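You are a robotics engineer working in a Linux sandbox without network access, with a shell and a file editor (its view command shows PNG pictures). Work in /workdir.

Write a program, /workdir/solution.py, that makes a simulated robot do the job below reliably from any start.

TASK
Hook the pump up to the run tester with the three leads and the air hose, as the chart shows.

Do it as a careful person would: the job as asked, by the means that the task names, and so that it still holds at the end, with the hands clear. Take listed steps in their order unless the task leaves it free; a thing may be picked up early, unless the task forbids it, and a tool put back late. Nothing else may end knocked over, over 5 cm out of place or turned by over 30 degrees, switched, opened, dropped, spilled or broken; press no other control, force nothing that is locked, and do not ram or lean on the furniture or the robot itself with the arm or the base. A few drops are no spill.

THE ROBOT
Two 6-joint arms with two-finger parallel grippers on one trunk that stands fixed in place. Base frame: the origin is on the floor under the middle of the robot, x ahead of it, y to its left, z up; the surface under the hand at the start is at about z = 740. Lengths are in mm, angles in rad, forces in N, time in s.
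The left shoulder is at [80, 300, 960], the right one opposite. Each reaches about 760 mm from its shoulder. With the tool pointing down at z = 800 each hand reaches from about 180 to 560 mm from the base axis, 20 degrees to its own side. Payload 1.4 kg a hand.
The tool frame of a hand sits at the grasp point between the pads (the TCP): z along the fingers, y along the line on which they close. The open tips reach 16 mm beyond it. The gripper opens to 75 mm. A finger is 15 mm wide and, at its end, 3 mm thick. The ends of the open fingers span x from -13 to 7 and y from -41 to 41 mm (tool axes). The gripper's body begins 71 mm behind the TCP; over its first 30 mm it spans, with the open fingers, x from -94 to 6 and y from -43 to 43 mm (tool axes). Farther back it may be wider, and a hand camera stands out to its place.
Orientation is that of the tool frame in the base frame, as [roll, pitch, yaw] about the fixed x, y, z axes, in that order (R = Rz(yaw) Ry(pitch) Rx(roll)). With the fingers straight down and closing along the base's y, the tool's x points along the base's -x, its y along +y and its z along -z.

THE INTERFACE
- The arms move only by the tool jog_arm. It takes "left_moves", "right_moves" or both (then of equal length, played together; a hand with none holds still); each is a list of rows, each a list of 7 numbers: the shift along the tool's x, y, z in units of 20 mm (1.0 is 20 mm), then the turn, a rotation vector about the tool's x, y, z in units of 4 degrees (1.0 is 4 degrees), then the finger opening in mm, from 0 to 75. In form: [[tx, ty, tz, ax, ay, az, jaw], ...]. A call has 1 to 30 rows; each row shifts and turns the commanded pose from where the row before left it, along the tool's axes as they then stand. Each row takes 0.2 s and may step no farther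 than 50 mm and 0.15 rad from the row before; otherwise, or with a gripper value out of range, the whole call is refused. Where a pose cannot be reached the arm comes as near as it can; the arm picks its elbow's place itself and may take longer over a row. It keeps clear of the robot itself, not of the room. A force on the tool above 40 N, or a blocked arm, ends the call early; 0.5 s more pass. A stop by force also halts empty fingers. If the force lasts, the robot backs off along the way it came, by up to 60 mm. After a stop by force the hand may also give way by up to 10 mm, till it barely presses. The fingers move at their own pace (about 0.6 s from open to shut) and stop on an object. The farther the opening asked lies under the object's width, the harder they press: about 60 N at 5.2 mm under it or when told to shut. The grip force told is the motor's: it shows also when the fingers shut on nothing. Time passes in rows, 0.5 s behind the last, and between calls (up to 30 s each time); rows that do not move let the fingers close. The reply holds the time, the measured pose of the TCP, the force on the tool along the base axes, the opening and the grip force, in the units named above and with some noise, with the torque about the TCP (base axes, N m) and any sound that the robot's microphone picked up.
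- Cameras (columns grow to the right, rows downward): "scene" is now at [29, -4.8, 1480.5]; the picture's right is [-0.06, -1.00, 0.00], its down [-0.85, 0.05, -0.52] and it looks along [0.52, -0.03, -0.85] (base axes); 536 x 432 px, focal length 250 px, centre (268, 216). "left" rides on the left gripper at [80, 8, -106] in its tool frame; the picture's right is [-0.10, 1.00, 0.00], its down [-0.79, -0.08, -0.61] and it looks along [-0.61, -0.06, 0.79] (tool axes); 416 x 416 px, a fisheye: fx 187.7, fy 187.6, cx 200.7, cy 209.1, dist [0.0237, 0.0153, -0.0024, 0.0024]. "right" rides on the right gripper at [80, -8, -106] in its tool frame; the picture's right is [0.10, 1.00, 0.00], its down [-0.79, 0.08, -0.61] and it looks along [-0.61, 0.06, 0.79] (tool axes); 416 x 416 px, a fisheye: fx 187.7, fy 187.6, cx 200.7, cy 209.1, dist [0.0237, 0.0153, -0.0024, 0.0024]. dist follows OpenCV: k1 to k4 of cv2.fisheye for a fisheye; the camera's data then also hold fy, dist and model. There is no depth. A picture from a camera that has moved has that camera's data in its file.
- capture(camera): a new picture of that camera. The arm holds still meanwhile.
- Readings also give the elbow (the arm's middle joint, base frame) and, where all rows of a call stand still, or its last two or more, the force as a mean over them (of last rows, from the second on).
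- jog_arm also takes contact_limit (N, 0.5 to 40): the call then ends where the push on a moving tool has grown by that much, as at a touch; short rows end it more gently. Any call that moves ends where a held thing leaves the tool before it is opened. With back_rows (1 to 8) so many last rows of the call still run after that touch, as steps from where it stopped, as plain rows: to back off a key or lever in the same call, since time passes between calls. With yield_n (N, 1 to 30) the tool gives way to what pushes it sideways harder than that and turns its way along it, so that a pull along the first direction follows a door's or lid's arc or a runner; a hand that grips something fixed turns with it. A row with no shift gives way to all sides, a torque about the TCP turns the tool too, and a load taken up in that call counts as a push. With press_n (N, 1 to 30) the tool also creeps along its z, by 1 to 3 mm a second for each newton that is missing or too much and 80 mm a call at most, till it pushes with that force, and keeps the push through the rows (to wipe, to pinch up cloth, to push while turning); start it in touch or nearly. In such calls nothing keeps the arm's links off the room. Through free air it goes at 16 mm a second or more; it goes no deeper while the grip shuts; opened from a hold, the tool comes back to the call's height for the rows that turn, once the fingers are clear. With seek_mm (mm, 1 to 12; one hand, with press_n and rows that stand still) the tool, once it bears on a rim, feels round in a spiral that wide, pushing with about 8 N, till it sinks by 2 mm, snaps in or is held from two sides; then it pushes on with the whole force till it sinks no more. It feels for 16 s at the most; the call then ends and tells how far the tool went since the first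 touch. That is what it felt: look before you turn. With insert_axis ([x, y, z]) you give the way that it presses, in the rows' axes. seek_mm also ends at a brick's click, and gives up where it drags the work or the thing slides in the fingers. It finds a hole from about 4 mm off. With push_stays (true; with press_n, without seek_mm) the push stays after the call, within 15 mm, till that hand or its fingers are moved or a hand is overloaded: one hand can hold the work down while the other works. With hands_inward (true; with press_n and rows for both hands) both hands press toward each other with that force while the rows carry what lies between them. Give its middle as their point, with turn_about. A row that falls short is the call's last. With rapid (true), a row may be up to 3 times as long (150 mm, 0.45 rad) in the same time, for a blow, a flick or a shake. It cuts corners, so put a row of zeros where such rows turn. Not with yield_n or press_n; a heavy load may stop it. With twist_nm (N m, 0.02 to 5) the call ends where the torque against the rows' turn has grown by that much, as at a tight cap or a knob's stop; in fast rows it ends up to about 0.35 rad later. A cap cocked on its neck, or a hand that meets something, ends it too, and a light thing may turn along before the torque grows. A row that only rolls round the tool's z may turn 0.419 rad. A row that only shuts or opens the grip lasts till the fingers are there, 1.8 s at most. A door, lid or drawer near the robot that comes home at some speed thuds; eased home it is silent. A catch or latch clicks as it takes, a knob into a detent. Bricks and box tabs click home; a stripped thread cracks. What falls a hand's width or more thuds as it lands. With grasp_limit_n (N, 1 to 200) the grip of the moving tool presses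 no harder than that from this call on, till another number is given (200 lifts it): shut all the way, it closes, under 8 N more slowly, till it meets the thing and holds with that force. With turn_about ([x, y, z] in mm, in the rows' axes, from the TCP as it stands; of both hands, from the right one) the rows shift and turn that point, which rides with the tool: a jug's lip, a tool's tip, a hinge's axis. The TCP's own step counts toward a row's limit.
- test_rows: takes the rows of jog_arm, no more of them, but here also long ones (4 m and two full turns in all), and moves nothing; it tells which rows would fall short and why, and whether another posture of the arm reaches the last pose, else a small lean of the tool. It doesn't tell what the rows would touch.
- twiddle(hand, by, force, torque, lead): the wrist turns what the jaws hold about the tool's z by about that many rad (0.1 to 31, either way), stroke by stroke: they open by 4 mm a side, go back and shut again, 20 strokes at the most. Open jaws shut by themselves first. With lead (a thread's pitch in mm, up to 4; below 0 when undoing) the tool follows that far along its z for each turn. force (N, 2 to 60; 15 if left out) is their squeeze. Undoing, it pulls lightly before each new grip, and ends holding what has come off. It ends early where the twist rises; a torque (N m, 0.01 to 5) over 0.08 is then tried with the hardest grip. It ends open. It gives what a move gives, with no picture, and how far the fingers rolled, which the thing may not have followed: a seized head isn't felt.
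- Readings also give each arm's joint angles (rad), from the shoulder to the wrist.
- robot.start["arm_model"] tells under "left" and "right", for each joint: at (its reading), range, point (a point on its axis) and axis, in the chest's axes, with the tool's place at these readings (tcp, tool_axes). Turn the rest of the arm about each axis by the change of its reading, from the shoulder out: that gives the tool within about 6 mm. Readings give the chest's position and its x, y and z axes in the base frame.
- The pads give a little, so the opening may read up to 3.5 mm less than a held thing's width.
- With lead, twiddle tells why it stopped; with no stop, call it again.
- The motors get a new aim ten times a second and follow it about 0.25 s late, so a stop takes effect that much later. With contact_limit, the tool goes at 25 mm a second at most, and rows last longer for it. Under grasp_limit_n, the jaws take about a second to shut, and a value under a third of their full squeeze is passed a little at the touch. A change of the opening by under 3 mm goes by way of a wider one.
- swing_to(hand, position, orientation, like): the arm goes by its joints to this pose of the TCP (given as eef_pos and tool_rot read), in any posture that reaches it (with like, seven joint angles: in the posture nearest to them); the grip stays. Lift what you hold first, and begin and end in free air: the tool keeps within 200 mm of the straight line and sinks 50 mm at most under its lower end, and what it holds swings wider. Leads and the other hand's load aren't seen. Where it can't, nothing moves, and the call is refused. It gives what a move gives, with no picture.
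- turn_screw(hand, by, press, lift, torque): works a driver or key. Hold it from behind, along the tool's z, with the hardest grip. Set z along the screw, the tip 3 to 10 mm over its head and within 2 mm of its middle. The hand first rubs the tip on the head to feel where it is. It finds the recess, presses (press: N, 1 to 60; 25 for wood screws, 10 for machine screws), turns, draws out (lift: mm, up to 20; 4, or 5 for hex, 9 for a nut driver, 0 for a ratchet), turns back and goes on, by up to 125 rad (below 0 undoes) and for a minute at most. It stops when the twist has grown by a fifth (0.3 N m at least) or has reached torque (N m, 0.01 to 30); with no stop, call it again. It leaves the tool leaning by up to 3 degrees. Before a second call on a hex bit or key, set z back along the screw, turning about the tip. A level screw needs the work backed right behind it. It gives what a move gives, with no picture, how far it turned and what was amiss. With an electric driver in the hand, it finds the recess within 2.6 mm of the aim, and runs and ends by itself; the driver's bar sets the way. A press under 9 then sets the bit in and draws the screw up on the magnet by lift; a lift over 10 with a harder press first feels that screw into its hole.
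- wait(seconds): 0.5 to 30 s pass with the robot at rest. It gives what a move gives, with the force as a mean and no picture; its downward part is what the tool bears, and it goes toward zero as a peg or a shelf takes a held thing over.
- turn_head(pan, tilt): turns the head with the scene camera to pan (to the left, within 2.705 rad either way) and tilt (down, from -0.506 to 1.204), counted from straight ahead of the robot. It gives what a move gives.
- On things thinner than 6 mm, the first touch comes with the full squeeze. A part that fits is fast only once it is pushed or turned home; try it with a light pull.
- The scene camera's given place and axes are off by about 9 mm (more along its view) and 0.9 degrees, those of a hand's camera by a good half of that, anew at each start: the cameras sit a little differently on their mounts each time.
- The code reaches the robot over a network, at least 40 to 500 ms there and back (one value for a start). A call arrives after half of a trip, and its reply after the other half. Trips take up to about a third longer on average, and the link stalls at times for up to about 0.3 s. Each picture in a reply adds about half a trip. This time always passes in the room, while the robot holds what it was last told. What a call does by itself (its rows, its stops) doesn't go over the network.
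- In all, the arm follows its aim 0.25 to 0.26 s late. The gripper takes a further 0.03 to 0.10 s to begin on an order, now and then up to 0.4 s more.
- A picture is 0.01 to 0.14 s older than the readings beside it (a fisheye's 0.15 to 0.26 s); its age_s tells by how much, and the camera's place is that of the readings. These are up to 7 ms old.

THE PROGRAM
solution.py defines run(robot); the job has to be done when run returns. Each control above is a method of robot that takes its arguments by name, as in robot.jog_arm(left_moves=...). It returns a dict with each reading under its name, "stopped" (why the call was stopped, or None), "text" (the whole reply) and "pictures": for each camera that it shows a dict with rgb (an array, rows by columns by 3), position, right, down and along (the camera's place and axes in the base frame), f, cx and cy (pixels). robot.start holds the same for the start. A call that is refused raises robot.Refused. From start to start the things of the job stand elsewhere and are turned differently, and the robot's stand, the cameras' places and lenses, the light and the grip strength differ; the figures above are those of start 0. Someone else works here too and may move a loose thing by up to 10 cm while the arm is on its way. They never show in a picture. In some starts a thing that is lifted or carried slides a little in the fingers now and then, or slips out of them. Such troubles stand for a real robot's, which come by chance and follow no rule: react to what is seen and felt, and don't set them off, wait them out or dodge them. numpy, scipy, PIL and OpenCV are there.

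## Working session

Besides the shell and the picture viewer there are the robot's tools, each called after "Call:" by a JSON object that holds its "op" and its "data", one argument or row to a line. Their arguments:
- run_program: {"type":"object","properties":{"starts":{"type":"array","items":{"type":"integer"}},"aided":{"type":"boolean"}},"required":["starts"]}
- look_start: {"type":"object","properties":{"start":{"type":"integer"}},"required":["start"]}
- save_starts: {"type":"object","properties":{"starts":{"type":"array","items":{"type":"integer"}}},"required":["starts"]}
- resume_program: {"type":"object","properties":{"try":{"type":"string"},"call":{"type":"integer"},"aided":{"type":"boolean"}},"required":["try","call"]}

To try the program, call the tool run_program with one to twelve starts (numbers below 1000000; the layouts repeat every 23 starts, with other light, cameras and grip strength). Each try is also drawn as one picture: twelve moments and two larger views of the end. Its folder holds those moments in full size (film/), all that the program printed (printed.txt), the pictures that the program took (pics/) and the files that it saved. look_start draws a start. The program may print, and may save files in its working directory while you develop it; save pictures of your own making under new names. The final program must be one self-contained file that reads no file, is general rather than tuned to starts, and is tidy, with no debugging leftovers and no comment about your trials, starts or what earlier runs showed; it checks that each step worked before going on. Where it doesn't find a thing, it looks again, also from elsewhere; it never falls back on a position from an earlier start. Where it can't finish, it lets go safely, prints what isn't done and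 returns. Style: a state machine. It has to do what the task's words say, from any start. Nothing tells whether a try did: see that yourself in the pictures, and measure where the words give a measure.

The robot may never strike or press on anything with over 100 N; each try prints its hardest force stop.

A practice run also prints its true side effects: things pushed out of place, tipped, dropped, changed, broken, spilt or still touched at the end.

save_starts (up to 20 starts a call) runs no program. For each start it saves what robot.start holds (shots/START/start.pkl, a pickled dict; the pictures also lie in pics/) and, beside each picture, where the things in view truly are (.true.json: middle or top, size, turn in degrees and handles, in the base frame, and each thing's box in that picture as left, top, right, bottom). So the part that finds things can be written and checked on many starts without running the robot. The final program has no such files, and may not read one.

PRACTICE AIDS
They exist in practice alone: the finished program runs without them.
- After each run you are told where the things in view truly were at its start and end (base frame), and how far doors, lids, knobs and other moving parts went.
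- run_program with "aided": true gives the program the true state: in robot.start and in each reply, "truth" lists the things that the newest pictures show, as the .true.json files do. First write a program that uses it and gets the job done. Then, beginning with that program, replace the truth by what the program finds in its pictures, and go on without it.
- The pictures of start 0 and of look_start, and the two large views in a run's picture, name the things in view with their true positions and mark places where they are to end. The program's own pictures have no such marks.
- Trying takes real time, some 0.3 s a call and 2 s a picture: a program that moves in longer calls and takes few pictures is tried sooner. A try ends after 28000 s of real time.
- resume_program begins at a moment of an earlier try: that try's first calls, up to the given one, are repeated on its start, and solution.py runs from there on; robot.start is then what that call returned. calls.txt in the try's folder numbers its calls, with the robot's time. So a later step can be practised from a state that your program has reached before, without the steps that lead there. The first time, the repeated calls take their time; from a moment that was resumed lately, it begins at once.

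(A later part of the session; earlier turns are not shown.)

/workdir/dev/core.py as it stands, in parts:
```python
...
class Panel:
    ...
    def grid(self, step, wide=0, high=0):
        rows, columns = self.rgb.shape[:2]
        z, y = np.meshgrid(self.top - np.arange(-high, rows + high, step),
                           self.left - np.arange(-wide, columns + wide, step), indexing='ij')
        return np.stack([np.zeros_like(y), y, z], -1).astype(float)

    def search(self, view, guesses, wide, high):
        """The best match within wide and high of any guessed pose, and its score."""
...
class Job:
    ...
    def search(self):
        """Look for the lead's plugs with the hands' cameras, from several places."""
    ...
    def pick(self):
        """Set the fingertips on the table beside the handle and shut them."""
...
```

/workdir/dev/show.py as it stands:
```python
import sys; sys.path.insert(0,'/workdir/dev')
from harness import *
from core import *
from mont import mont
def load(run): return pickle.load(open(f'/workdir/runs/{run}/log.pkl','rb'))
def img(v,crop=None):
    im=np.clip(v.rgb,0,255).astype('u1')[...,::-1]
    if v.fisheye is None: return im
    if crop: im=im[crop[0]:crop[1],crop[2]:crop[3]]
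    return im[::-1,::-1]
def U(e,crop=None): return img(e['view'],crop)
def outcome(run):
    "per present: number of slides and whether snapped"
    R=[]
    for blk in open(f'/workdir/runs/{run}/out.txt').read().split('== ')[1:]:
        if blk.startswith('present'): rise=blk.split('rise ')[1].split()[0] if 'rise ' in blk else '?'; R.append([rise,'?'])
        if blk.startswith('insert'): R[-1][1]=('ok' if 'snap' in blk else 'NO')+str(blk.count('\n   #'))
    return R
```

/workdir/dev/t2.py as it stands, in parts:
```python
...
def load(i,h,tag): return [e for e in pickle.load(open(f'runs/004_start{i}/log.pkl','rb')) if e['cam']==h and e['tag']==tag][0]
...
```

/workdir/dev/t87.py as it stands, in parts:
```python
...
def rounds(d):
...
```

```bash
cd /workdir/dev; python3 brief.py 034_start126 | cut -c1-260
```

```text
##### 034_start126
#58 blue move R47 (439,-102,96) l25>(450,35,0) o11
#76 blue plug L-8 (454,35,4)>U2 o11 OK12
#100 blue plug R-4 (477,-141,-56)>NEUTRAL o11 OK12
#122 hose plug R-5 (332,-41,95)>FLOW o14 miss0(-7,-1,-4) miss0(-7,-1,-4) miss9(-10,-1,-5) miss0(-13,-1,-10) miss9(-10,-1,-4) miss0(-7,-1,-4) miss0(-6,-2,-4) OK15
#208 hose move R95 (424,-54,94) l0>(450,70,-30) o14
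#227 hose plug L-7 (448,76,-38)>OUT o14 OK18
#254 purp move L57 (402,253,-120) l-25>(394,-70,60) o11
#275 purp plug R-2 (389,-83,46)>START o11 z-2.5/p-12 OK12
#298 purp plug L11 (428,227,76)>Z2 o11 miss0(-12,1,-4) miss0(-10,1,-4) miss0(-8,0,-3) miss0(-6,2,-5) REGRIP !! regrip: the plug is not between the fingers
#376 SEARCH FISH pull L357 (421,186,68) l0>(366,0,68) !! pick: the fingers came down on something
#400 SEARCH FISH pull L353 (399,150,63) l0>(366,0,63) !! pick: the fingers came down on something
#427 SEARCH FISH pull L380 (473,154,75) l0>(394,70,75) o2 !! lay_down: the cable is caught PUT_DOWN
#461 purp pull L218 (479,194,63) l20>(422,105,63) !! pick: the fingers shut to 6.1 mm
#475 red plug L-9 (393,138,-54)>U1 <passed its limit> o11 <passed its limit> !! enter: stopped in row 8 (left hand): the force on the tool p miss0(4,-1,-1) miss0(-14,3,-16) miss5(-2,1,13) miss0(2,4,-5) miss5(16,-1,26) miss0(-3,2,-2) miss0(-3,-0,-2) z1.2/p-16 !
#555 purp pull L502 (435,177,59) l0>(366,0,59) !! pick: the fingers came down on something
#564 purp pull L419 (476,139,97) l0>(366,0,97) !! pick: the fingers came down on something
#575 purp !! inspect: no plug of the purple lead lies here purple (530,252,41) L
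#584 red plug L-9 (473,314,-31)>U1 o11 miss0(0,-1,-2) miss0(-3,1,-2) miss0(-3,2,-3) miss0(-3,1,-6) z-2.2/p-12 miss0(-2,1,-5) miss0(-3,1,-2) miss0(-2,-1,-3) z-2.5/p14 miss0(-3,1,-5) !! withdraw: the plug does not go home aside(478,385,-30)
#691 red plug L1 (479,393,1)>LINE o11 OK12
#714 red pull L128 (346,67,66) l0>(394,-70,66) o2
#729 red move L62 (411,92,73) l0>(394,210,-60) o11
#747 purp !! inspect: no plug of the purple lead lies here purple (492,-48,-135) L
#753 red move L57 (391,214,-60) l25>(450,280,-30) o12
#770 purp !! inspect: no plug of the purple lead lies here purple (525,-14,46) L
#776 red plug L61 (450,282,-30)>U1 o12 miss0(-1,0,-1) miss0(-1,0,-1) miss0(-3,-1,-2) z-2.2/p-6 miss0(-2,0,-4) z-1.8/p-16 miss0(-1,-0,-1) miss0(-1,2,-0) miss0(-3,0,-4) z-1.2/p8 miss0(-2,1,-2) !! withdraw: the plug does not go home aside(394,-210,-60)
#884 red plug L41 (394,-209,-97)>U1 o11 REGRIP !! regrip: the plug is not between the fingers
#914 red move L143 (501,280,36)>(394,210,-60) o11
#933 red pull R258 (353,114,44) l25>(310,0,44) o2
#950 red move L83 (381,131,10) l25>(422,245,30) o11
#967 red plug L86 (421,243,21)>U1 o12 miss0(-14,0,-10) miss0(-15,0,-9) miss0(-15,0,-11) z-0.5/p-12 miss0(-14,-0,-9) z-1.0/p-16 miss0(-14,0,-12) miss0(-15,0,-9) miss0(-14,-1,-10) miss9(0,-1,9) !! withdraw: the plug does not go home aside(422,245,-60)
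#1034 purp !! inspect: no plug of the purple lead lies here purple (482,-80,-127) R
#1040 red move L180 (422,260,-16) l25>(394,-175,-60) o11
#1058 red move R148 (394,-171,-135) l-25>(394,-70,-60) o11
#1075 red move L161 (395,-77,-131) l0>(394,210,-60) o11
#1097 red pull L252 (382,177,63) l0>(310,105,63) o2
#1117 red move L105 (362,170,-27) l0>(394,210,-60) o11
#1136 red move L230 (389,224,-42) l0>(394,245,-60) o12
#1154 red pull L209 (376,228,105) l-25>(310,140,105) o2
#1170 red plug L66 (317,186,-74)>U1 o11 miss0(0,0,-4) miss0(1,0,-3) miss0(1,1,-2) miss0(0,0,-4) miss0(1,2,-5) miss0(-0,3,-2) miss0(-0,-1,-2) miss0(1,-0,-3) !! withdraw: the plug does not go home aside(394,210,-60)
#1270 red pull L256 (401,310,140) l-25>(310,70,140) o0
#1286 red move L146 (260,101,-141) l25>(394,210,-60) o11
#1302 red move L250 (367,226,-114) l0>(394,-35,-60) o11
#1320 red plug L94 (402,-23,-16)>U1 o11 REGRIP !! regrip: the plug is not between the fingers
#1346 red pull L308 (513,377,143) l-49>(394,0,143) o0
#1364 red pull L353 (514,375,142) l-49>(394,0,142) o0
#1382 red plug L380 (489,259,-86)>U1 o11 miss0(-1,3,-2) miss0(-2,-1,-0) miss0(-3,-1,-4) z0.2/p18 !! measure: the plug sits too far askew aside(394,210,-60)
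#1433 red plug L232 (397,211,-52)>U1 o11 REGRIP !! regrip: the plug is not between the fingers
#1465 red pull L270 (411,105,79) l0>(394,-35,79) o2
#1482 SEARCH red pull L249 (432,59,18) l25>(338,-105,18) o2
#1500 red pull R207 (346,-94,20) l0>(366,-210,20) o2
#1515 red pull R207 (425,-179,59) l25>(310,0,59) o1 <pop> <passed its limit>
#1531 VERIFY !! verify: the blue lead has come out of U2 !! verify: the air hose has come out of OUT !! verify: the red lead has come out of LINE
#1538 hose !! inspect: no plug of the air hose lies here hose (475,-89,99) L
#1543 hose pull R196 (471,100,81)>(338,-105,81) o4 !! lay_down: the cable is caught PUT_DOWN
#1567 SEARCH FISH pull L183 (449,-0,52) l25>(338,70,52) o4 !! lay_down: the cable is caught PUT_DOWN
#1599 hose pull R255 (451,91,73) l25>(422,-245,73) o3 !! lay_down: the cable is caught PUT_DOWN !! time cap !! real 3084 t 4044 calls 1622 pics 241 plugged [0, 1, 1, 1] setbacks [10, 0, 11, 4] rounds 5
```

View /workdir/runs/034_start126/film.png

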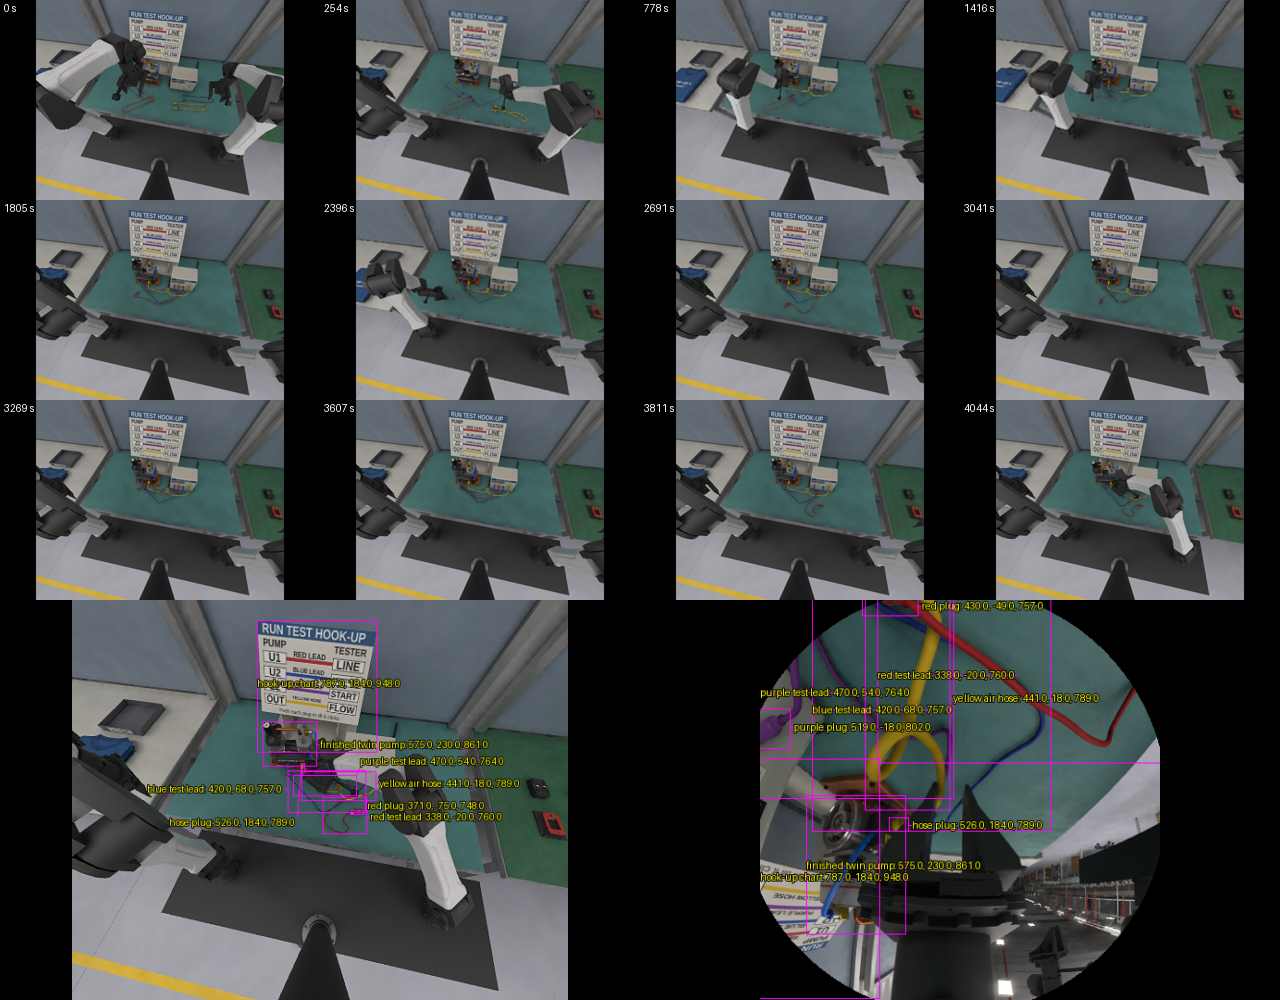

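```bash
cd /workdir/dev; awk '/^== survey #298/,/^== survey #376/' ../runs/034_start126/out.txt | grep -v -E "came|match|^== (enter|measure)" | cut -c1-150; awk '/^== survey #427/,/^== withdraw #5/' ../runs/034_start126/out.txt | cut -c1-220 | head -70; python3 - <<'E'
from vw import *
L=load('034_start126'); last=None
for e in L:
    t=[(t['name'][:8],t['centre'],t.get('yaw'),t.get('tilt')) for t in e['truth'] if 'pump' in t['name'] or t['name']=='purple plug' and t['centre'][1]>50]
    if 290<e['n']<620: print(e['n'],e['tag'],e['who'],t)
E
```

```text
== survey #298 t=694 real=556 purple lead
  aim purple lead [429.3 231.6 746.5 | 79.0 0.0 0.0] right
== inspect #300 t=699 real=561 purple lead
  plan plug left cost 11 plug [428.1 227.3 746.5 | 76.0 0.0 0.0] open 28.0 lean 49 gx -24.1 -> Z2
   true d [-6.2  2.3  1.5] z 748.0 yaw -15.0 tilt 81
== pick #307 t=724 real=573 purple lead
   < 311 jog_arm {'contact_limit': 7} ["stopped in row 7 (left hand): the force on the tool changed by as much as was asked; the commanded pose now li
  touch [-0.6  1.1  1.3] [-0.1 -0.7  0.2]
  pressed [-0.6 -0.9 -0.1]
  grip (0,) 11.4 54.1 [-1.3 -1.4  0.1] [0.4, 1.1, 4.3]
  opening 11.4 grasp [-25.8 0.0 9.3 | 180.0 49.1 180.0]
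== lift #313 t=740 real=587 purple lead
== bring #314 t=742 real=591 purple lead
  held z-2.8/p0
  socket [533.4 215.3 802.1 | -0.7 0.0 0.0] d [-0.7 -0.2  1.3] true d [-5.   0.3  5.2] z 803.0 yaw -99.0 tilt 114
   settled [-23.7 -0.2 -0.4 | 0.2 -0.2 0.1]
   settled [-22.8 0.3 0.8 | -0.2 0.1 0.0]
   #320 bear [-3  0  1] 0 -> [-9.8 0.4 -3.6 | -0.3 1.3 0.3] [-2.3, -0.2, 0.7] 10.5 []
   #321 bear [-7.8  0.4 -3.6] 5 -> [-8.5 0.3 -3.3 | -0.2 0.4 -0.0] [-6.7, 0.4, 1.5] 10.5 []
   #322 bear [-6.5  0.3 -3.3] 9 -> [-7.2 -0.1 -2.5 | -0.3 0.3 -0.0] [-11.7, 0.0, 0.3] 10.5 []
== push #322 t=763 real=612 purple lead
   #323 bear [-5.2 -0.1 -2.5] 12 -> [-6.7 0.3 -2.7 | -0.1 0.3 0.1] [-13.7, -0.1, 1.8] 10.5 []
   #324 bear [-4.7 -0.1 -2.5] 15 -> [-6.9 0.6 -3.9 | -0.1 0.5 0.1] [-15.6, 0.5, 2.1] 10.5 []
   #325 bear [-11.9  -0.   -1.2] 0 -> [-11.8 0.8 -3.6 | -0.2 0.8 0.1] [0.4, 0.0, -0.6] 10.5 []
== withdraw #325 t=767 real=616 purple lead
  held z-3.0/p0
  socket [533.2 215.5 802.2 | -0.7 0.0 0.0] d [-0.9  0.1  1.3] true d [-5.5  0.   5.9] z 810.0 yaw -100.0 tilt 116
   settled [-23.4 -1.1 1.5 | -0.1 -0.2 0.0]
   settled [-23.2 0.3 2.4 | 0.1 0.2 0.0]
   #331 bear [-3.   0.   2.5] 0 -> [-9.1 0.2 -2.7 | -0.4 1.5 0.2] [-3.3, -1.0, 1.0] 10.5 []
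   #332 bear [-7.1  0.2 -2.7] 5 -> [-7.8 -0.1 -2.3 | -0.4 0.7 0.1] [-6.7, 0.8, 1.9] 10.5 []
   #333 bear [-5.8 -0.1 -2.3] 9 -> [-6.5 -0.4 -1.6 | -0.3 0.3 0.1] [-11.1, 0.7, 1.4] 10.5 []
== push #333 t=781 real=629 purple lead
   #334 bear [-4.5 -0.4 -1.6] 12 -> [-6.1 -0.4 -1.8 | -0.4 0.3 -0.0] [-15.4, -0.1, 1.9] 10.5 []
   #335 bear [-4.1 -0.4 -1.6] 15 -> [-5.5 -0.3 -3.7 | -0.3 0.3 0.1] [-16.5, -0.4, 1.9] 10.5 []
   #336 bear [-10.5  -0.2  -0.8] 0 -> [-9.7 1.0 -3.9 | -0.2 0.7 0.2] [1.2, 0.3, -0.6] 10.5 []
== withdraw #336 t=786 real=633 purple lead
  held z-3.8/p0
  socket [533.2 215.3 802.3 | -0.7 0.0 0.0] d [-0.9 -0.1  1.4] true d [-6.1  0.   6.4] z 809.0 yaw -103.0 tilt 124
   settled [-23.4 -0.1 -0.0 | -0.4 -0.1 -0.1]
   #341 bear [-3  0  1] 0 -> [-6.5 -0.5 -2.1 | -0.2 1.0 0.2] [-2.4, -0.5, -2.1] 10.5 []
   #342 bear [-4.5 -0.5 -2.1] 5 -> [-5.7 -0.4 -1.9 | -0.1 0.6 0.0] [-5.9, 0.6, 0.9] 10.5 []
   #343 bear [-3.7 -0.4 -1.9] 9 -> [-4.6 -0.8 -1.6 | 0.1 0.2 -0.0] [-13.1, -0.5, 0.3] 10.5 []
== push #343 t=797 real=646 purple lead
   #344 bear [-2.6 -0.8 -1.6] 12 -> [-4.3 -0.7 -1.9 | -0.0 0.3 0.1] [-15.1, 0.2, 2.5] 10.5 []
   #345 bear [-2.3 -0.8 -1.6] 15 -> [-4.1 -0.6 -2.9 | -0.0 0.5 0.1] [-16.5, 0.7, 3.0] 10.5 []
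   #346 bear [-9.1 -0.4 -0.8] 0 -> [-8.4 0.0 -3.2 | -0.1 0.5 0.2] [1.5, -0.6, 0.2] 10.5 []
== withdraw #346 t=801 real=650 purple lead
  held z-4.2/p0
  socket [533.5 215.3 802.7 | -0.7 0.0 0.0] d [-0.6 -0.1  1.9] true d [-6.2  0.2  6.9] z 808.0 yaw -106.0 tilt 131
   settled [-22.6 -1.1 0.8 | 0.4 -0.3 0.0]
   settled [-22.8 0.2 1.3 | -0.1 -0.1 -0.0]
   #352 bear [-3  0  1] 0 -> [-4.5 -0.3 -0.1 | -0.2 0.6 -0.2] [-1.8, 0.3, 0.4] 10.5 []
   #353 bear [-2.5 -0.3 -0.1] 5 -> [-3.5 -0.0 0.1 | -0.0 0.4 0.0] [-8.4, 0.3, 1.0] 10.5 []
   #354 bear [-1.5 -0.   0.1] 9 -> [-2.8 -0.0 -0.0 | -0.3 0.2 0.2] [-10.9, -0.6, 2.2] 10.5 []
== push #354 t=815 real=665 purple lead
   #355 bear [-0.8 -0.  -0. ] 12 -> [-2.6 -0.0 -0.3 | -0.3 0.3 0.1] [-15.1, 0.4, 1.9] 10.5 []
   #356 bear [-0.6 -0.  -0. ] 15 -> [-1.6 0.1 -1.9 | -0.2 0.6 0.2] [-14.5, 0.4, 2.9] 10.5 []
   #357 bear [ 0.4 -0.  -0. ] 18 -> [-0.5 -0.0 -4.5 | -0.2 0.9 0.3] [-13.4, -0.2, 2.7] 10.5 []
   #358 bear [-5.5 -0.  -0. ] 0 -> [-5.7 2.0 -5.4 | -0.1 1.2 0.3] [1.2, 0.3, -1.2] 10.5 []
== withdraw #358 t=820 real=671 purple lead
  held z-4.5/p0
  socket [533.9 215.2 803.2 | -0.7 0.0 0.0] d [-0.3 -0.2  2.3] true d [-7.6  0.5  6.8] z 810.0 yaw -108.0 tilt 143
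   settled [-23.5 -1.4 0.4 | 0.1 -0.2 0.0]
   settled [-23.1 0.1 -0.8 | -0.2 0.3 -0.1]
   settled [-23.9 -0.2 1.9 | 0.2 -0.3 -0.0]
   #365 bear [-3  0  1] 0 -> [-1.9 -0.2 1.8 | -0.2 0.0 -0.3] [-0.6, -0.7, -0.1] 10.5 []
   #366 bear [ 0.1 -0.2  1.8] 5 -> [1.1 -0.7 3.5 | -0.1 -0.3 -0.2] [-7.1, -0.2, 1.0] 10.5 []
   #367 bear [ 3.1 -0.7  3.5] 9 -> [2.4 -1.0 4.2 | -0.1 -0.2 -0.1] [-16.3, 1.9, 0.7] 10.5 []
== push #367 t=836 real=689 purple lead
   #368 bear [ 4.4 -1.   4.2] 12 -> [2.4 -0.8 2.8 | -0.1 0.2 -0.0] [-14.6, -0.4, 1.3] 10.5 []
   #369 bear [ 4.4 -1.   4.2] 15 -> [3.8 -0.5 0.5 | -0.0 0.6 -0.1] [-12.5, 0.2, 0.9] 10.6 []
   #370 bear [ 5.8 -1.   4.2] 18 -> [6.9 -0.2 -2.2 | -0.3 1.0 0.2] [-11.8, -0.5, 2.7] 10.6 []
   #371 bear [ 1.9 -0.5  2.1] 0 -> [3.5 -0.7 -1.3 | -0.5 0.8 0.0] [0.5, 0.4, 0.4] 10.6 []
== regrip #371 t=841 real=693 purple lead
regrip: the plug is not between the fingers
== get_clear #374 t=845 real=696 purple lead
== survey #376 t=848 real=697 purple lead
== survey #427 t=968 real=772 purple lead
== search #429 t=971 real=776 purple lead
== fish #442 t=999 real=794 purple lead
  plan pull left cost 380 plug [473.0 154.6 742.0 | 75.3 0.0 0.0] open 20 lean 0 gx -12.0 -> [394.0 70.0 742.0 | 75.3 0.0 0.0]
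== pick #446 t=1010 real=799 purple lead
   came [7.9 3.5 8.3]
   came [-7.1 -0.4 -9.5]
   came [-2.2 -2.1 -1.4]
   < 451 jog_arm {'contact_limit': 7} ["stopped in row 8 (left hand): the force on the tool changed by as much as was asked; the commanded pose now lies on the row's line, as far along as the tool got"]
  touch [-1.1 -2.2 -0.5] [-0.1  0.  -0.1]
  pressed [-1.5 -2.7 -0.8]
  grip (0,) 2.1 53.6 [-2.4 -2.6 -0.9] [-0.3, 0.4, 5.4]
  opening 2.1 grasp [-12.0 0.0 14.0 | -0.0 0.0 180.0]
== lift #453 t=1026 real=817 purple lead
== lay_down #454 t=1028 real=821 purple lead
   < 455 jog_arm {'contact_limit': 10} ["stopped in row 4 (left hand): the force on the tool changed by as much as was asked; the commanded pose now lies on the row's line, as far along as the tool got"]
   < 456 jog_arm {'contact_limit': 10} ["stopped in row 3 (left hand): the force on the tool changed by as much as was asked; the commanded pose now lies on the row's line, as far along as the tool got"]
lay_down: the cable is caught
== put_down #456 t=1034 real=828 purple lead
   < 459 jog_arm {'contact_limit': 7} ["stopped in row 10 (left hand): the force on the tool changed by as much as was asked; the commanded pose now lies on the row's line, as far along as the tool got"]
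  touch [17.1  2.7  3.1] [-3.9  2.2 -0. ]
== get_clear #459 t=1040 real=836 purple lead
== survey #461 t=1042 real=839 purple lead
  aim purple lead [527.0 256.6 746.5 | 56.0 0.0 0.0] left
== inspect #464 t=1050 real=844 purple lead
  plan pull left cost 218 plug [479.3 194.7 742.0 | 63.6 0.0 0.0] open 20 lean 20 gx -17.5 -> [422.0 105.0 742.0 | 63.6 0.0 0.0]
   true d [35. 61.  5.] z 747.0 yaw 157.0 tilt 94
== pick #466 t=1055 real=847 purple lead
   came [ 0.8  2.3 17.5]
   came [-3.3  5.2 -4.8]
   came [-2.7  0.6 -9.8]
   < 471 jog_arm {'contact_limit': 7} ["stopped in row 5 (left hand): the force on the tool changed by as much as was asked; the commanded pose now lies on the row's line, as far along as the tool got"]
  touch [-2.2 -0.7  2.2] [0.5 1.  0.5]
  pressed [-2.1 -2.5  0.3]
  grip (0,) 6.1 52.1 [ 0.9 -5.4  0.2] [0.5, -0.7, 4.8]
pick: the fingers shut to 6.1 mm
== get_clear #473 t=1080 real=873 purple lead
== survey #475 t=1083 real=877 purple lead
  aim red lead [391.2 136.5 746.5 | -55.0 0.0 0.0] left
== inspect #478 t=1091 real=885 red lead
  plan plug left cost -9 plug [393.1 138.3 746.5 | -54.0 0.0 0.0] open 28.0 lean 49 gx -24.1 -> U1
   true d [-6.  -4.  -0.5] z 746.0 yaw 36.0 tilt 90
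== pick #480 t=1099 real=890 red lead
   came [1.3 1.9 0.9]
   came [-1.4  1.2 -1.3]
   < 484 jog_arm {'contact_limit': 7} ['stopped in row 6 (left hand): the force on the tool passed its limit at 40 N (the readings are from after the stop); the commanded pose is now the measured one']
  touch [-0.4  1.1  2.3] [ 0.1  0.1 -0.2]
  pressed [-0.9  1.8  1.3]
  grip (0,) 10.7 53.9 [-1.   1.4  1.2] [-2.3, 1.0, 5.6]
  opening 10.7 grasp [-25.8 0.0 9.3 | 180.0 48.6 180.0]
== lift #486 t=1112 real=895 red lead
== bring #488 t=1116 real=900 red lead
== measure #489 t=1125 real=908 red lead
   came [10.3  0.7 14.8]
  held z-1.2/p0
  match -0.09
  match -0.13
  socket [534.7 271.5 800.9 | -0.7 0.0 0.0] d [0. 0. 0.] true d [-4.9  0.2  1.8] z 818.0 yaw 104.0 tilt 96
== enter #491 t=1127 real=913 red lead
   settled [-16.8 -0.1 12.8 | -0.0 -2.4 0.1]
   settled [-22.3 0.0 8.8 | 0.4 -1.1 0.2]
   < 494 jog_arm {} ['stopped in row 8 (left hand): the force on the tool passed its limit at 40 N (the readings are from after the stop); the commanded pose is now the measured one']
enter: stopped in row 8 (left hand): the force on the tool passed its limit at 40 N (the readings are from after the stop); the commanded pose is now the measured one
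== withdraw #494 t=1134 real=922 red lead
== measure #495 t=1136 real=924 red lead
   came [ 7.4 -0.7 13.9]
  held z-1.5/p0
  match -0.25
  match -0.10
  socket [534.7 271.5 800.9 | -0.7 0.0 0.0] d [0. 0. 0.] true d [-5.6 -0.2  3.2] z 818.0 yaw 118.0 tilt 103
300 survey scene [('purple p', [419.0, 218.0, 748.0], -15.0, 81)]
303 inspect right [('purple p', [419.0, 218.0, 748.0], -15.0, 81), ('finished', [588.0, 222.0, 859.0], -90.0, 0)]
307 inspect left [('purple p', [419.0, 218.0, 748.0], -15.0, 81), ('finished', [588.0, 222.0, 859.0], -90.0, 0)]
317 measure left [('purple p', [490.0, 216.0, 803.0], -99.0, 114), ('finished', [588.0, 222.0, 859.0], -90.0, 0)]
328 measure left [('purple p', [489.0, 213.0, 810.0], -100.0, 116), ('finished', [588.0, 222.0, 859.0], -90.0, 0)]
339 measure left [('purple p', [489.0, 213.0, 809.0], -103.0, 124), ('finished', [588.0, 222.0, 859.0], -90.0, 0)]
349 measure left [('purple p', [488.0, 212.0, 808.0], -106.0, 131), ('finished', [588.0, 222.0, 859.0], -90.0, 0)]
361 measure left [('purple p', [487.0, 214.0, 810.0], -108.0, 143), ('finished', [588.0, 222.0, 859.0], -90.0, 0)]
378 survey scene [('purple p', [520.0, 229.0, 796.0], -156.0, 153)]
380 search left [('purple p', [520.0, 229.0, 796.0], -156.0, 153), ('finished', [588.0, 222.0, 859.0], -90.0, 0)]
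382 search left [('purple p', [520.0, 229.0, 796.0], -156.0, 153), ('finished', [588.0, 222.0, 859.0], -90.0, 0)]
384 search left [('purple p', [520.0, 229.0, 796.0], -156.0, 153), ('finished', [588.0, 222.0, 859.0], -90.0, 0)]
387 search right [('purple p', [520.0, 229.0, 796.0], -156.0, 153), ('finished', [588.0, 222.0, 859.0], -90.0, 0)]
389 search right []
391 search right [('twin pum', [610.0, -960.0, 776.0], -90.0, 0)]
395 fish left [('purple p', [520.0, 229.0, 796.0], -156.0, 153), ('finished', [588.0, 222.0, 859.0], -90.0, 0)]
403 survey scene [('purple p', [519.0, 229.0, 796.0], -156.0, 153)]
405 search left [('purple p', [519.0, 229.0, 796.0], -156.0, 153), ('finished', [588.0, 222.0, 859.0], -90.0, 0)]
407 search left [('purple p', [519.0, 229.0, 796.0], -156.0, 153), ('finished', [588.0, 222.0, 859.0], -90.0, 0)]
409 search left [('finished', [588.0, 222.0, 859.0], -90.0, 0)]
412 search right [('purple p', [519.0, 229.0, 796.0], -156.0, 153), ('finished', [588.0, 222.0, 859.0], -90.0, 0)]
414 search right []
416 search right [('twin pum', [610.0, -960.0, 776.0], -90.0, 0)]
420 fish left [('purple p', [519.0, 229.0, 796.0], -156.0, 153), ('finished', [588.0, 222.0, 859.0], -90.0, 0)]
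429 survey scene [('purple p', [519.0, 229.0, 796.0], -155.0, 152)]
431 search left [('purple p', [519.0, 229.0, 796.0], -155.0, 152), ('finished', [588.0, 222.0, 859.0], -90.0, 0)]
433 search left [('purple p', [519.0, 229.0, 796.0], -155.0, 152), ('finished', [588.0, 222.0, 859.0], -90.0, 0)]
435 search left [('finished', [588.0, 222.0, 859.0], -90.0, 0)]
438 search right [('purple p', [519.0, 229.0, 796.0], -155.0, 152), ('finished', [588.0, 222.0, 859.0], -90.0, 0)]
440 search right []
442 search right [('twin pum', [610.0, -960.0, 776.0], -90.0, 0)]
446 fish left [('purple p', [519.0, 229.0, 796.0], -155.0, 152), ('finished', [588.0, 222.0, 859.0], -90.0, 0)]
464 survey scene [('purple p', [509.0, 245.0, 747.0], 157.0, 94)]
466 inspect left [('purple p', [509.0, 245.0, 747.0], 157.0, 94), ('finished', [587.0, 221.0, 859.0], -90.0, 0)]
478 survey scene [('purple p', [511.0, 242.0, 746.0], -48.0, 90)]
480 inspect left [('purple p', [511.0, 242.0, 746.0], -48.0, 90), ('finished', [540.0, 236.0, 851.0], -88.0, 33)]
491 measure left [('purple p', [510.0, 242.0, 746.0], -49.0, 90), ('finished', [553.0, 236.0, 856.0], -88.0, 26)]
497 measure left [('purple p', [510.0, 242.0, 746.0], -51.0, 90), ('finished', [554.0, 236.0, 856.0], -87.0, 27)]
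504 measure left [('purple p', [510.0, 242.0, 746.0], -50.0, 90), ('finished', [547.0, 236.0, 853.0], -87.0, 31)]
512 measure left [('purple p', [511.0, 242.0, 748.0], -51.0, 78), ('finished', [581.0, 237.0, 861.0], -87.0, 12)]
522 measure left [('purple p', [510.0, 243.0, 748.0], -56.0, 78), ('finished', [586.0, 240.0, 861.0], -93.0, 13)]
530 measure left [('purple p', [510.0, 243.0, 748.0], -56.0, 78), ('finished', [586.0, 240.0, 861.0], -93.0, 13)]
540 measure left [('purple p', [510.0, 243.0, 748.0], -56.0, 78), ('finished', [586.0, 240.0, 861.0], -92.0, 13)]
550 measure left [('purple p', [510.0, 243.0, 748.0], -56.0, 78), ('finished', [586.0, 240.0, 861.0], -92.0, 13)]
557 survey scene [('purple p', [510.0, 243.0, 748.0], -56.0, 78)]
559 inspect left [('purple p', [510.0, 243.0, 748.0], -56.0, 78), ('finished', [586.0, 240.0, 861.0], -92.0, 13)]
567 survey scene [('purple p', [510.0, 243.0, 748.0], -56.0, 78)]
569 inspect left [('purple p', [510.0, 243.0, 748.0], -56.0, 78), ('finished', [586.0, 240.0, 861.0], -92.0, 13)]
577 survey scene [('purple p', [510.0, 243.0, 748.0], -52.0, 81)]
579 inspect left [('purple p', [510.0, 243.0, 748.0], -52.0, 81), ('finished', [586.0, 240.0, 861.0], -92.0, 13)]
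583 inspect right [('purple p', [510.0, 243.0, 748.0], -52.0, 81), ('finished', [586.0, 240.0, 861.0], -92.0, 13)]
586 survey scene [('purple p', [510.0, 243.0, 748.0], -52.0, 81)]
588 inspect left [('purple p', [510.0, 243.0, 748.0], -52.0, 81), ('finished', [586.0, 240.0, 861.0], -92.0, 13)]
599 measure left [('purple p', [510.0, 243.0, 748.0], -52.0, 81), ('finished', [586.0, 240.0, 861.0], -92.0, 13)]
610 measure left [('purple p', [510.0, 243.0, 748.0], -52.0, 81), ('finished', [586.0, 240.0, 861.0], -92.0, 13)]
```

```bash
cd /workdir/dev; python3 vw.py 034_start126 307,420,220,80 317 349 395 446 466 478 480 491; python3 - <<'E'
from harness import *
st,log=pickle.load(open('/workdir/runs/034_start126/calls.pkl','rb'))
for n in range(466,480):
    k,kw,r=log[n]; print(n+1,k,len(kw.get('left_moves',[])),r.get('left_eef_pos'),r.get('left_force'),r.get('left_opening'),r['stopped'])
E
```

```text
307 inspect left eye [418. 224. 918.] [(np.float64(0.95), '[428.1 227.3 746.5 | 76.0 0.0 0.0]')]
467 jog_arm 28 [456.9, 184.8, 800.6] [-4.0, 0.6, 3.7] 20.1 None
468 jog_arm 11 [463.3, 187.2, 787.2] [-5.1, -1.2, 7.8] 20.0 None
469 jog_arm 11 [458.9, 190.1, 764.9] [-4.9, -0.5, 7.4] 20.0 None
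470 jog_arm 12 [459.4, 185.3, 759.9] [-4.5, 0.2, 4.7] 20.2 None
471 jog_arm 6 [460.1, 184.4, 754.7] [-1.6, 1.3, 0.6] 20.2 stopped in row 5 (left hand): the force on the tool changed by as much as was asked; the commanded pose now lies on the row's line, as far along as the tool got
472 jog_arm 3 [460.5, 183.7, 752.8] [0.1, -1.0, 5.3] 20.2 None
473 jog_arm 2 [463.8, 181.5, 752.6] [0.5, -0.7, 4.8] 6.1 None
474 jog_arm 2 [460.7, 182.4, 752.0] [-0.1, -0.5, 4.2] 22.3 None
475 jog_arm 5 [461.6, 183.1, 797.0] [0.8, -0.7, -1.7] 21.8 None
476 jog_arm 30 [232.7, 527.6, 984.8] [0.3, 0.4, 0.4] 21.8 None
477 jog_arm 5 [196.7, 531.1, 998.3] [0.9, 0.5, 0.9] 21.8 None
478 capture 0 None None None None
479 jog_arm 25 [416.3, 83.1, 816.8] [-1.4, 0.9, 0.0] 21.8 None
480 capture 0 None None None None
```

View /workdir/v/a.png

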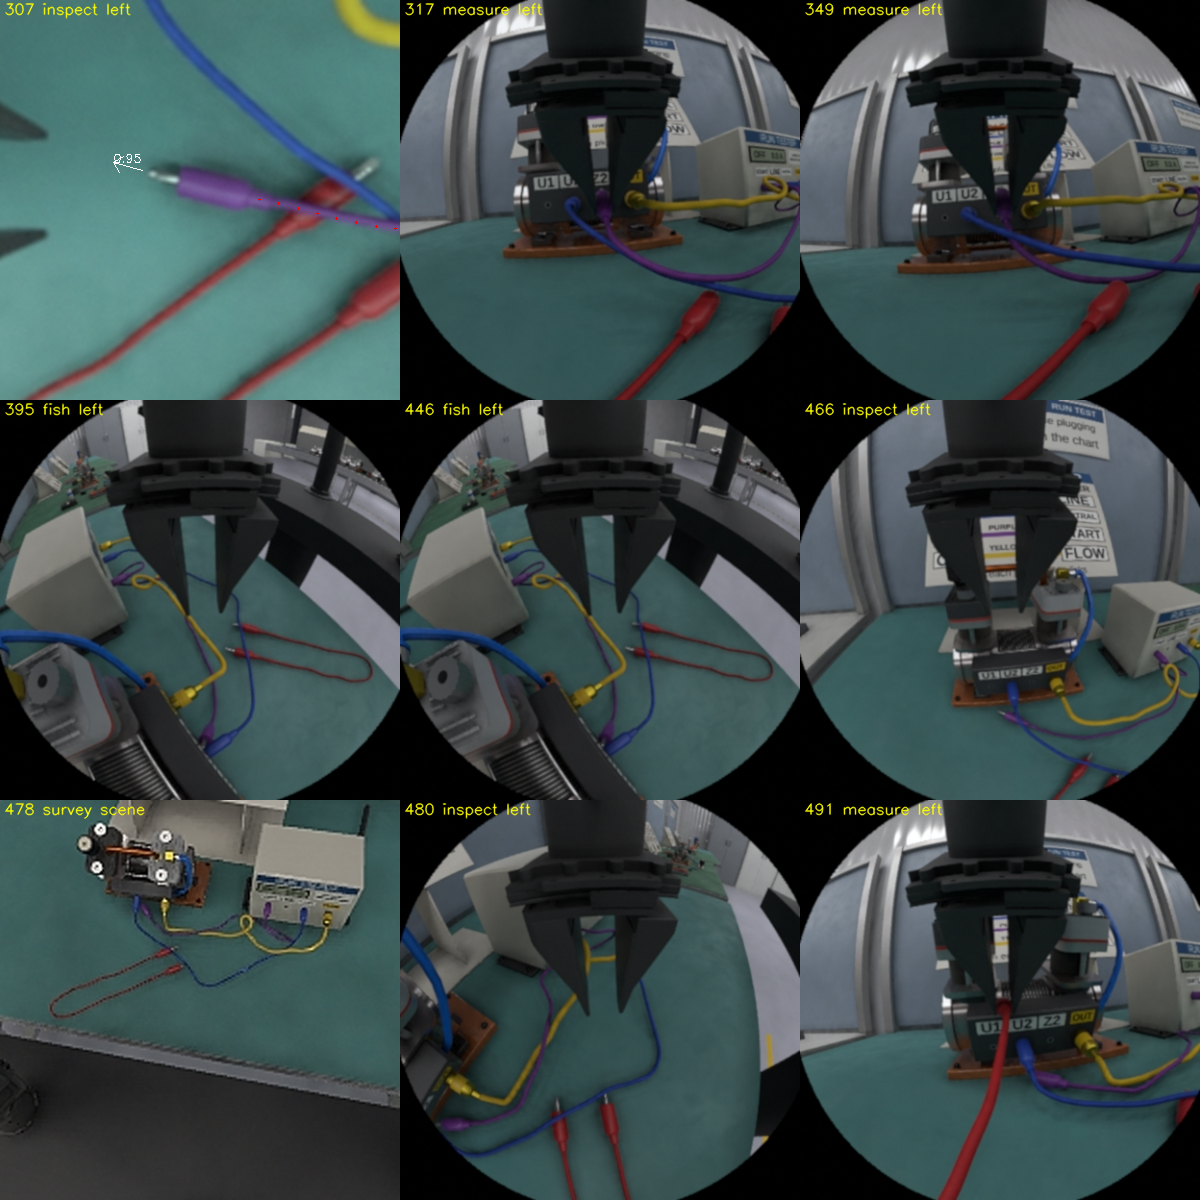

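```bash
cd /workdir/dev; cat > t94.py <<'E'
from t87 import *
import os
C=collections.Counter(); N=collections.Counter(); Z=[]
for a in sys.argv[1:]:
  for d in sorted(glob.glob(f'/workdir/runs/{a}*')):
    if not os.path.exists(d+'/out.txt'): continue
    for r in rounds(d):
        b=r['blk']
        if '126' in d and r['n']>470: break
        m=re.search(r'== pick.*?came \[([^\]]*)\]',b,re.S)
        if m: Z.append((float(m[1].split()[2]),r['run'],r['n'],r['kind'],r['lead'],m[1],[t[:40] for t in r['trouble']]))
        if '== enter' not in b: continue
        k=b.count('== enter')
        for i in range(k): N[i]+=1
        if r['ok']: C[k-1]+=1
        if '== regrip' in b:
            pre=b.split('== regrip')[0]; t=re.findall(r'yaw \S+ tilt (\d+)',pre)
            post=b.split('== regrip')[1]
            print(r['run'],r['n'],r['lead'],'try',pre.count('== enter'),'tilts',t[1:],'held',re.findall(r'held (\S+)',pre)[-1:],[re.search(r'\] (\d+) -> \[(\S+ \S+ \S+)',l).groups() for l in pre.split('== enter')[-1].split('\n') if ' bear ' in l][::2],'->','DROP' if 'not between' in post else 'OK' if '== release' in post and '== withdraw' not in post else 'miss')
print([(i,C[i],N[i]) for i in sorted(N)])
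z=np.array([q[0] for q in Z]); print(len(z),np.percentile(z,[1,10,50,90,95,99]))
for q in sorted(Z)[-32:]: print(q)
E
python3 t94.py 027 028 029 031 032 033 034
```

```text
028_start15 107 purple try 1 tilts ['85'] held ['z-0.5/p0'] [('0', '-4.6 -0.4 0.8'), ('9', '4.4 -3.1 3.3'), ('15', '6.2 -4.9 2.0'), ('22', '7.6 -6.4 0.2')] -> OK
029_start35 118 purple try 1 tilts ['90'] held ['z-1.2/p0'] [('0', '-3.1 -0.9 0.1'), ('9', '2.1 0.9 3.8'), ('15', '2.3 1.2 2.7'), ('0', '5.7 -0.7 -2.4')] -> miss
029_start40 284 air try 1 tilts ['84'] held ['z-1.5/p0'] [('0', '-5.8 0.1 2.0'), ('9', '2.1 -1.7 1.4'), ('15', '3.8 -3.1 0.1'), ('22', '6.1 -4.4 -1.7')] -> OK
029_start42 155 air try 3 tilts ['76', '76', '82'] held ['z-0.5/p0'] [('0', '-3.8 0.5 1.9'), ('9', '0.3 1.6 3.8'), ('15', '3.3 2.4 2.9'), ('22', '3.6 3.5 1.4')] -> OK
031_start82 125 air try 3 tilts ['70', '71', '77'] held ['z-0.5/p0'] [('0', '-3.4 -1.3 0.6'), ('9', '6.4 0.3 5.9'), ('15', '10.8 0.5 4.6'), ('22', '13.0 1.1 3.3')] -> miss
031_start84 234 blue try 2 tilts ['78', '79'] held ['z1.2/p0'] [('0', '-4.6 -1.2 1.8'), ('9', '2.1 -0.0 5.7'), ('15', '4.6 0.5 4.4'), ('22', '4.9 1.1 3.5')] -> OK
031_start88 263 air try 3 tilts ['65', '66', '72'] held ['z0.8/p0'] [('0', '-4.7 0.6 1.2'), ('9', '-1.3 -1.7 3.2'), ('15', '2.8 -3.3 3.3'), ('22', '4.6 -5.1 1.4')] -> DROP
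031_start88 605 blue try 1 tilts ['95'] held ['z-1.2/p0'] [('0', '-5.1 0.5 -0.1'), ('9', '-2.7 1.1 1.8'), ('15', '3.3 1.6 -1.3'), ('22', '9.6 2.5 -2.5')] -> OK
031_start91 136 air try 2 tilts ['72', '73'] held ['z-0.5/p0'] [('0', '-4.2 -0.2 4.2'), ('9', '0.8 0.7 4.2'), ('15', '3.0 0.3 3.3'), ('22', '5.5 -1.0 1.7')] -> miss
032_start35 316 air try 2 tilts ['75', '76'] held ['z1.2/p0'] [('0', '-3.3 0.4 2.3'), ('9', '5.7 2.0 6.9'), ('15', '7.1 2.3 6.0'), ('22', '8.9 3.4 4.7')] -> OK
032_start7 253 air try 3 tilts ['77', '78', '84'] held ['z0.2/p0'] [('0', '-2.8 0.2 2.1'), ('9', '2.0 0.2 3.8'), ('15', '4.5 1.0 2.9'), ('22', '5.1 1.4 2.1')] -> OK
032_start82 80 air try 1 tilts ['85'] held ['z-1.0/p0'] [('0', '-5.1 -0.1 -0.1'), ('9', '4.4 1.0 3.3'), ('15', '8.2 1.2 2.7'), ('22', '9.4 1.5 1.7')] -> OK
033_start100 910 air try 1 tilts ['89'] held ['z0.2/p0'] [('0', '-3.6 1.6 -0.6'), ('9', '7.0 0.3 1.7'), ('15', '9.6 0.9 1.9'), ('22', '10.8 1.4 0.7')] -> miss
033_start100 1216 air try 1 tilts ['91'] held ['z-3.5/p0'] [('0', '-4.4 1.0 -0.3'), ('9', '0.8 0.4 2.6'), ('15', '7.7 0.7 -1.3'), ('0', '8.3 0.9 -2.2')] -> miss
033_start103 305 air try 1 tilts ['80'] held ['z0.0/p0'] [('0', '-4.2 0.9 0.7'), ('9', '3.8 0.1 4.0'), ('15', '6.8 0.4 3.6'), ('22', '7.1 0.8 2.7')] -> miss
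033_start107 430 red try 1 tilts ['91'] held ['z-2.5/p0'] [('0', '-6.1 0.8 -3.2'), ('9', '4.7 -2.4 -0.6'), ('15', '7.0 -4.2 -1.7'), ('22', '7.9 -5.4 -3.3')] -> miss
034_start126 300 purple try 5 tilts ['114', '116', '124', '131', '143'] held ['z-4.5/p0'] [('0', '-1.9 -0.2 1.8'), ('9', '2.4 -1.0 4.2'), ('15', '3.8 -0.5 0.5'), ('0', '3.5 -0.7 -1.3')] -> DROP
034_start134 579 blue try 1 tilts ['90'] held ['z-1.5/p0'] [('0', '-2.9 0.7 1.6'), ('9', '0.2 1.3 3.8'), ('15', '9.5 1.7 1.2'), ('22', '10.2 2.9 -0.3')] -> OK
[(0, 436, 526), (1, 18, 88), (2, 17, 65), (3, 7, 45), (4, 15, 36), (5, 3, 20), (6, 3, 15), (7, 2, 12)]
1487 [-2.928 -1.3    0.3    2.8    4.6   13.114]
(8.4, '031_start88', 658, 'plug', 'air', ' 4.7 -1.2  8.4', ['bring: the cable is caught', 'lay_down: the cable is caught'])
(8.6, '033_start100', 109, 'plug', 'red', '10.8 -0.4  8.6', ['measure: the plug sits too far askew'])
(8.7, '031_start88', 584, 'move', 'blue', ' 4.6 -0.7  8.7', ['pick: the fingers came down on something'])
(8.8, '027_start20', 134, 'plug', 'air', ' 4.9 -2.6  8.8', ['pick: the fingers came down on something'])
(9.1, '027_start20', 122, 'plug', 'air', ' 4.6 -2.3  9.1', ['pick: the fingers came down on something'])
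(9.6, '033_start104', 768, 'move', 'air', ' 3.4 -1.7  9.6', [])
(10.0, '033_start104', 77, 'plug', 'purple', '-16.   -6.7  10. ', [])
(10.1, '029_start42', 621, 'move', 'red', '10.1 -1.3 10.1', [])
(10.7, '029_start38', 281, 'move', 'blue', ' 1.   2.4 10.7', ['pick: the fingers came down on something'])
(10.8, '027_start15', 179, 'plug', 'air', ' 4.6  3.4 10.8', ['bring: stopped in row 1 (left hand): the'])
(10.9, '027_start16', 439, 'plug', 'red', ' 5.2  2.  10.9', ['pick: the fingers came down on something'])
(11.0, '027_start16', 295, 'plug', 'red', ' 8.5  1.2 11. ', ['pick: the fingers came down on something'])
(11.7, '031_start91', 466, 'pull', 'blue', '-0.8  3.8 11.7', ['pick: the fingers came down on something'])
(11.8, '031_start91', 451, 'pull', 'blue', ' 2.2  2.9 11.8', ['pick: the fingers came down on something'])
(13.1, '027_start9', 468, 'plug', 'blue', ' 6.5 -3.8 13.1', ['bring: stopped in row 18 (left hand): th'])
(13.1, '029_start33', 522, 'pull', 'air', ' 7.4 -1.1 13.1', ['pick: the fingers came down on something'])
(13.1, '033_start104', 432, 'move', 'air', ' 1.6  0.9 13.1', ['pick: the fingers came down on something'])
(13.2, '027_start22', 90, 'move', 'purple', '12.5  2.3 13.2', ['pick: the fingers came down on something'])
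(14.4, '027_start16', 318, 'pull', 'red', ' 7.4  4.1 14.4', ['pick: the fingers came down on something'])
(14.7, '027_start15', 562, 'plug', 'purple', ' 7.4  3.7 14.7', ['pick: the fingers came down on something'])
(14.9, '033_start104', 421, 'move', 'air', ' 1.1  2.2 14.9', ['pick: the fingers came down on something'])
(15.5, '033_start100', 319, 'move', 'blue', ' 2.7 -0.8 15.5', ['pick: the fingers came down on something'])
(15.6, '033_start104', 685, 'move', 'air', ' 3.4  2.1 15.6', ['pick: the fingers came down on something'])
(15.8, '027_start8', 191, 'plug', 'air', '13.1  1.4 15.8', ['pick: the fingers came down on something'])
(16.9, '033_start104', 598, 'move', 'air', ' 3.3 -0.  16.9', ['pick: the fingers came down on something'])
(17.0, '029_start28', 76, 'plug', 'blue', ' 9.7  1.6 17. ', [])
(17.5, '034_start126', 464, 'pull', 'purple', ' 0.8  2.3 17.5', ['pick: the fingers shut to 6.1 mm'])
(18.7, '033_start104', 651, 'move', 'air', ' 3.3  0.8 18.7', ['pick: the fingers came down on something'])
(19.7, '033_start104', 615, 'move', 'air', ' 4.1  0.4 19.7', ['pick: the fingers came down on something'])
(20.0, '033_start104', 633, 'move', 'air', ' 2.8  1.  20. ', ['pick: the fingers came down on something'])
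(20.8, '033_start104', 668, 'move', 'air', ' 3.6  0.3 20.8', ['pick: the fingers came down on something'])
(34.6, '033_start100', 307, 'move', 'blue', ' 2.6 -1.1 34.6', ['pick: the fingers came down on something'])
```

```bash
cd /workdir/dev; cat > t95.py <<'E'
from t87 import *
import os
import matplotlib; matplotlib.use('Agg'); import matplotlib.pyplot as plt
rows=[]
for a in sys.argv[1:]:
  for d in sorted(glob.glob(f'/workdir/runs/{a}*')):
    if not os.path.exists(d+'/out.txt'): continue
    for r in rounds(d):
        b=r['blk']
        if '126' in d and r['n']>470: break
        if '== enter' not in b: continue
        m=b.split('== measure')[1]
        h=re.findall(r'held z(\S+)/p(\S+)',m); t=re.search(r'socket.*tilt (\d+)',m); t0=re.search(r'tilt (\d+)',b)
        if not t or len(h)!=1: continue
        bs=np.array(re.findall(r'\] \d+ -> \[(\S+) (\S+) (\S+)',m),float)
        if not len(bs): continue
        rows.append((r['lead']=='air',float(h[0][0]),int(t[1])-90,int(t0[1])-90,b.count('== enter') if r['ok'] else 10,*bs[0]))
X=np.array(rows,float); f,ax=plt.subplots(2,3,figsize=(15,9)); j=lambda:np.random.rand(len(S))*0.4-0.2
for h in (0,1):
    S=X[X[:,0]==h]; c=np.where(S[:,4]==1,'g',np.where(S[:,4]<4,'orange',np.where(S[:,4]<10,'r','k')))
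    ax[h,0].scatter(S[:,1]+j()/2,S[:,2]+j(),c=c,s=12); ax[h,1].scatter(S[:,3]+j(),S[:,2]+j(),c=c,s=12); ax[h,2].scatter(S[:,7],S[:,2]+j(),c=c,s=12)
    for k,n in enumerate(('seat z','tilt lying','up after first bear')): ax[h,k].set_xlabel(n); ax[h,k].grid()
plt.tight_layout(); plt.savefig('/workdir/v/a.png',dpi=80)
E
python3 t95.py 027 028 029 031 032 033 034
```

```text
Traceback (most recent call last):
  File "/workdir/dev/t95.py", line 3, in <module>
    import matplotlib; matplotlib.use('Agg'); import matplotlib.pyplot as plt
    ^^^^^^^^^^^^^^^^^
ModuleNotFoundError: No module named 'matplotlib'
```

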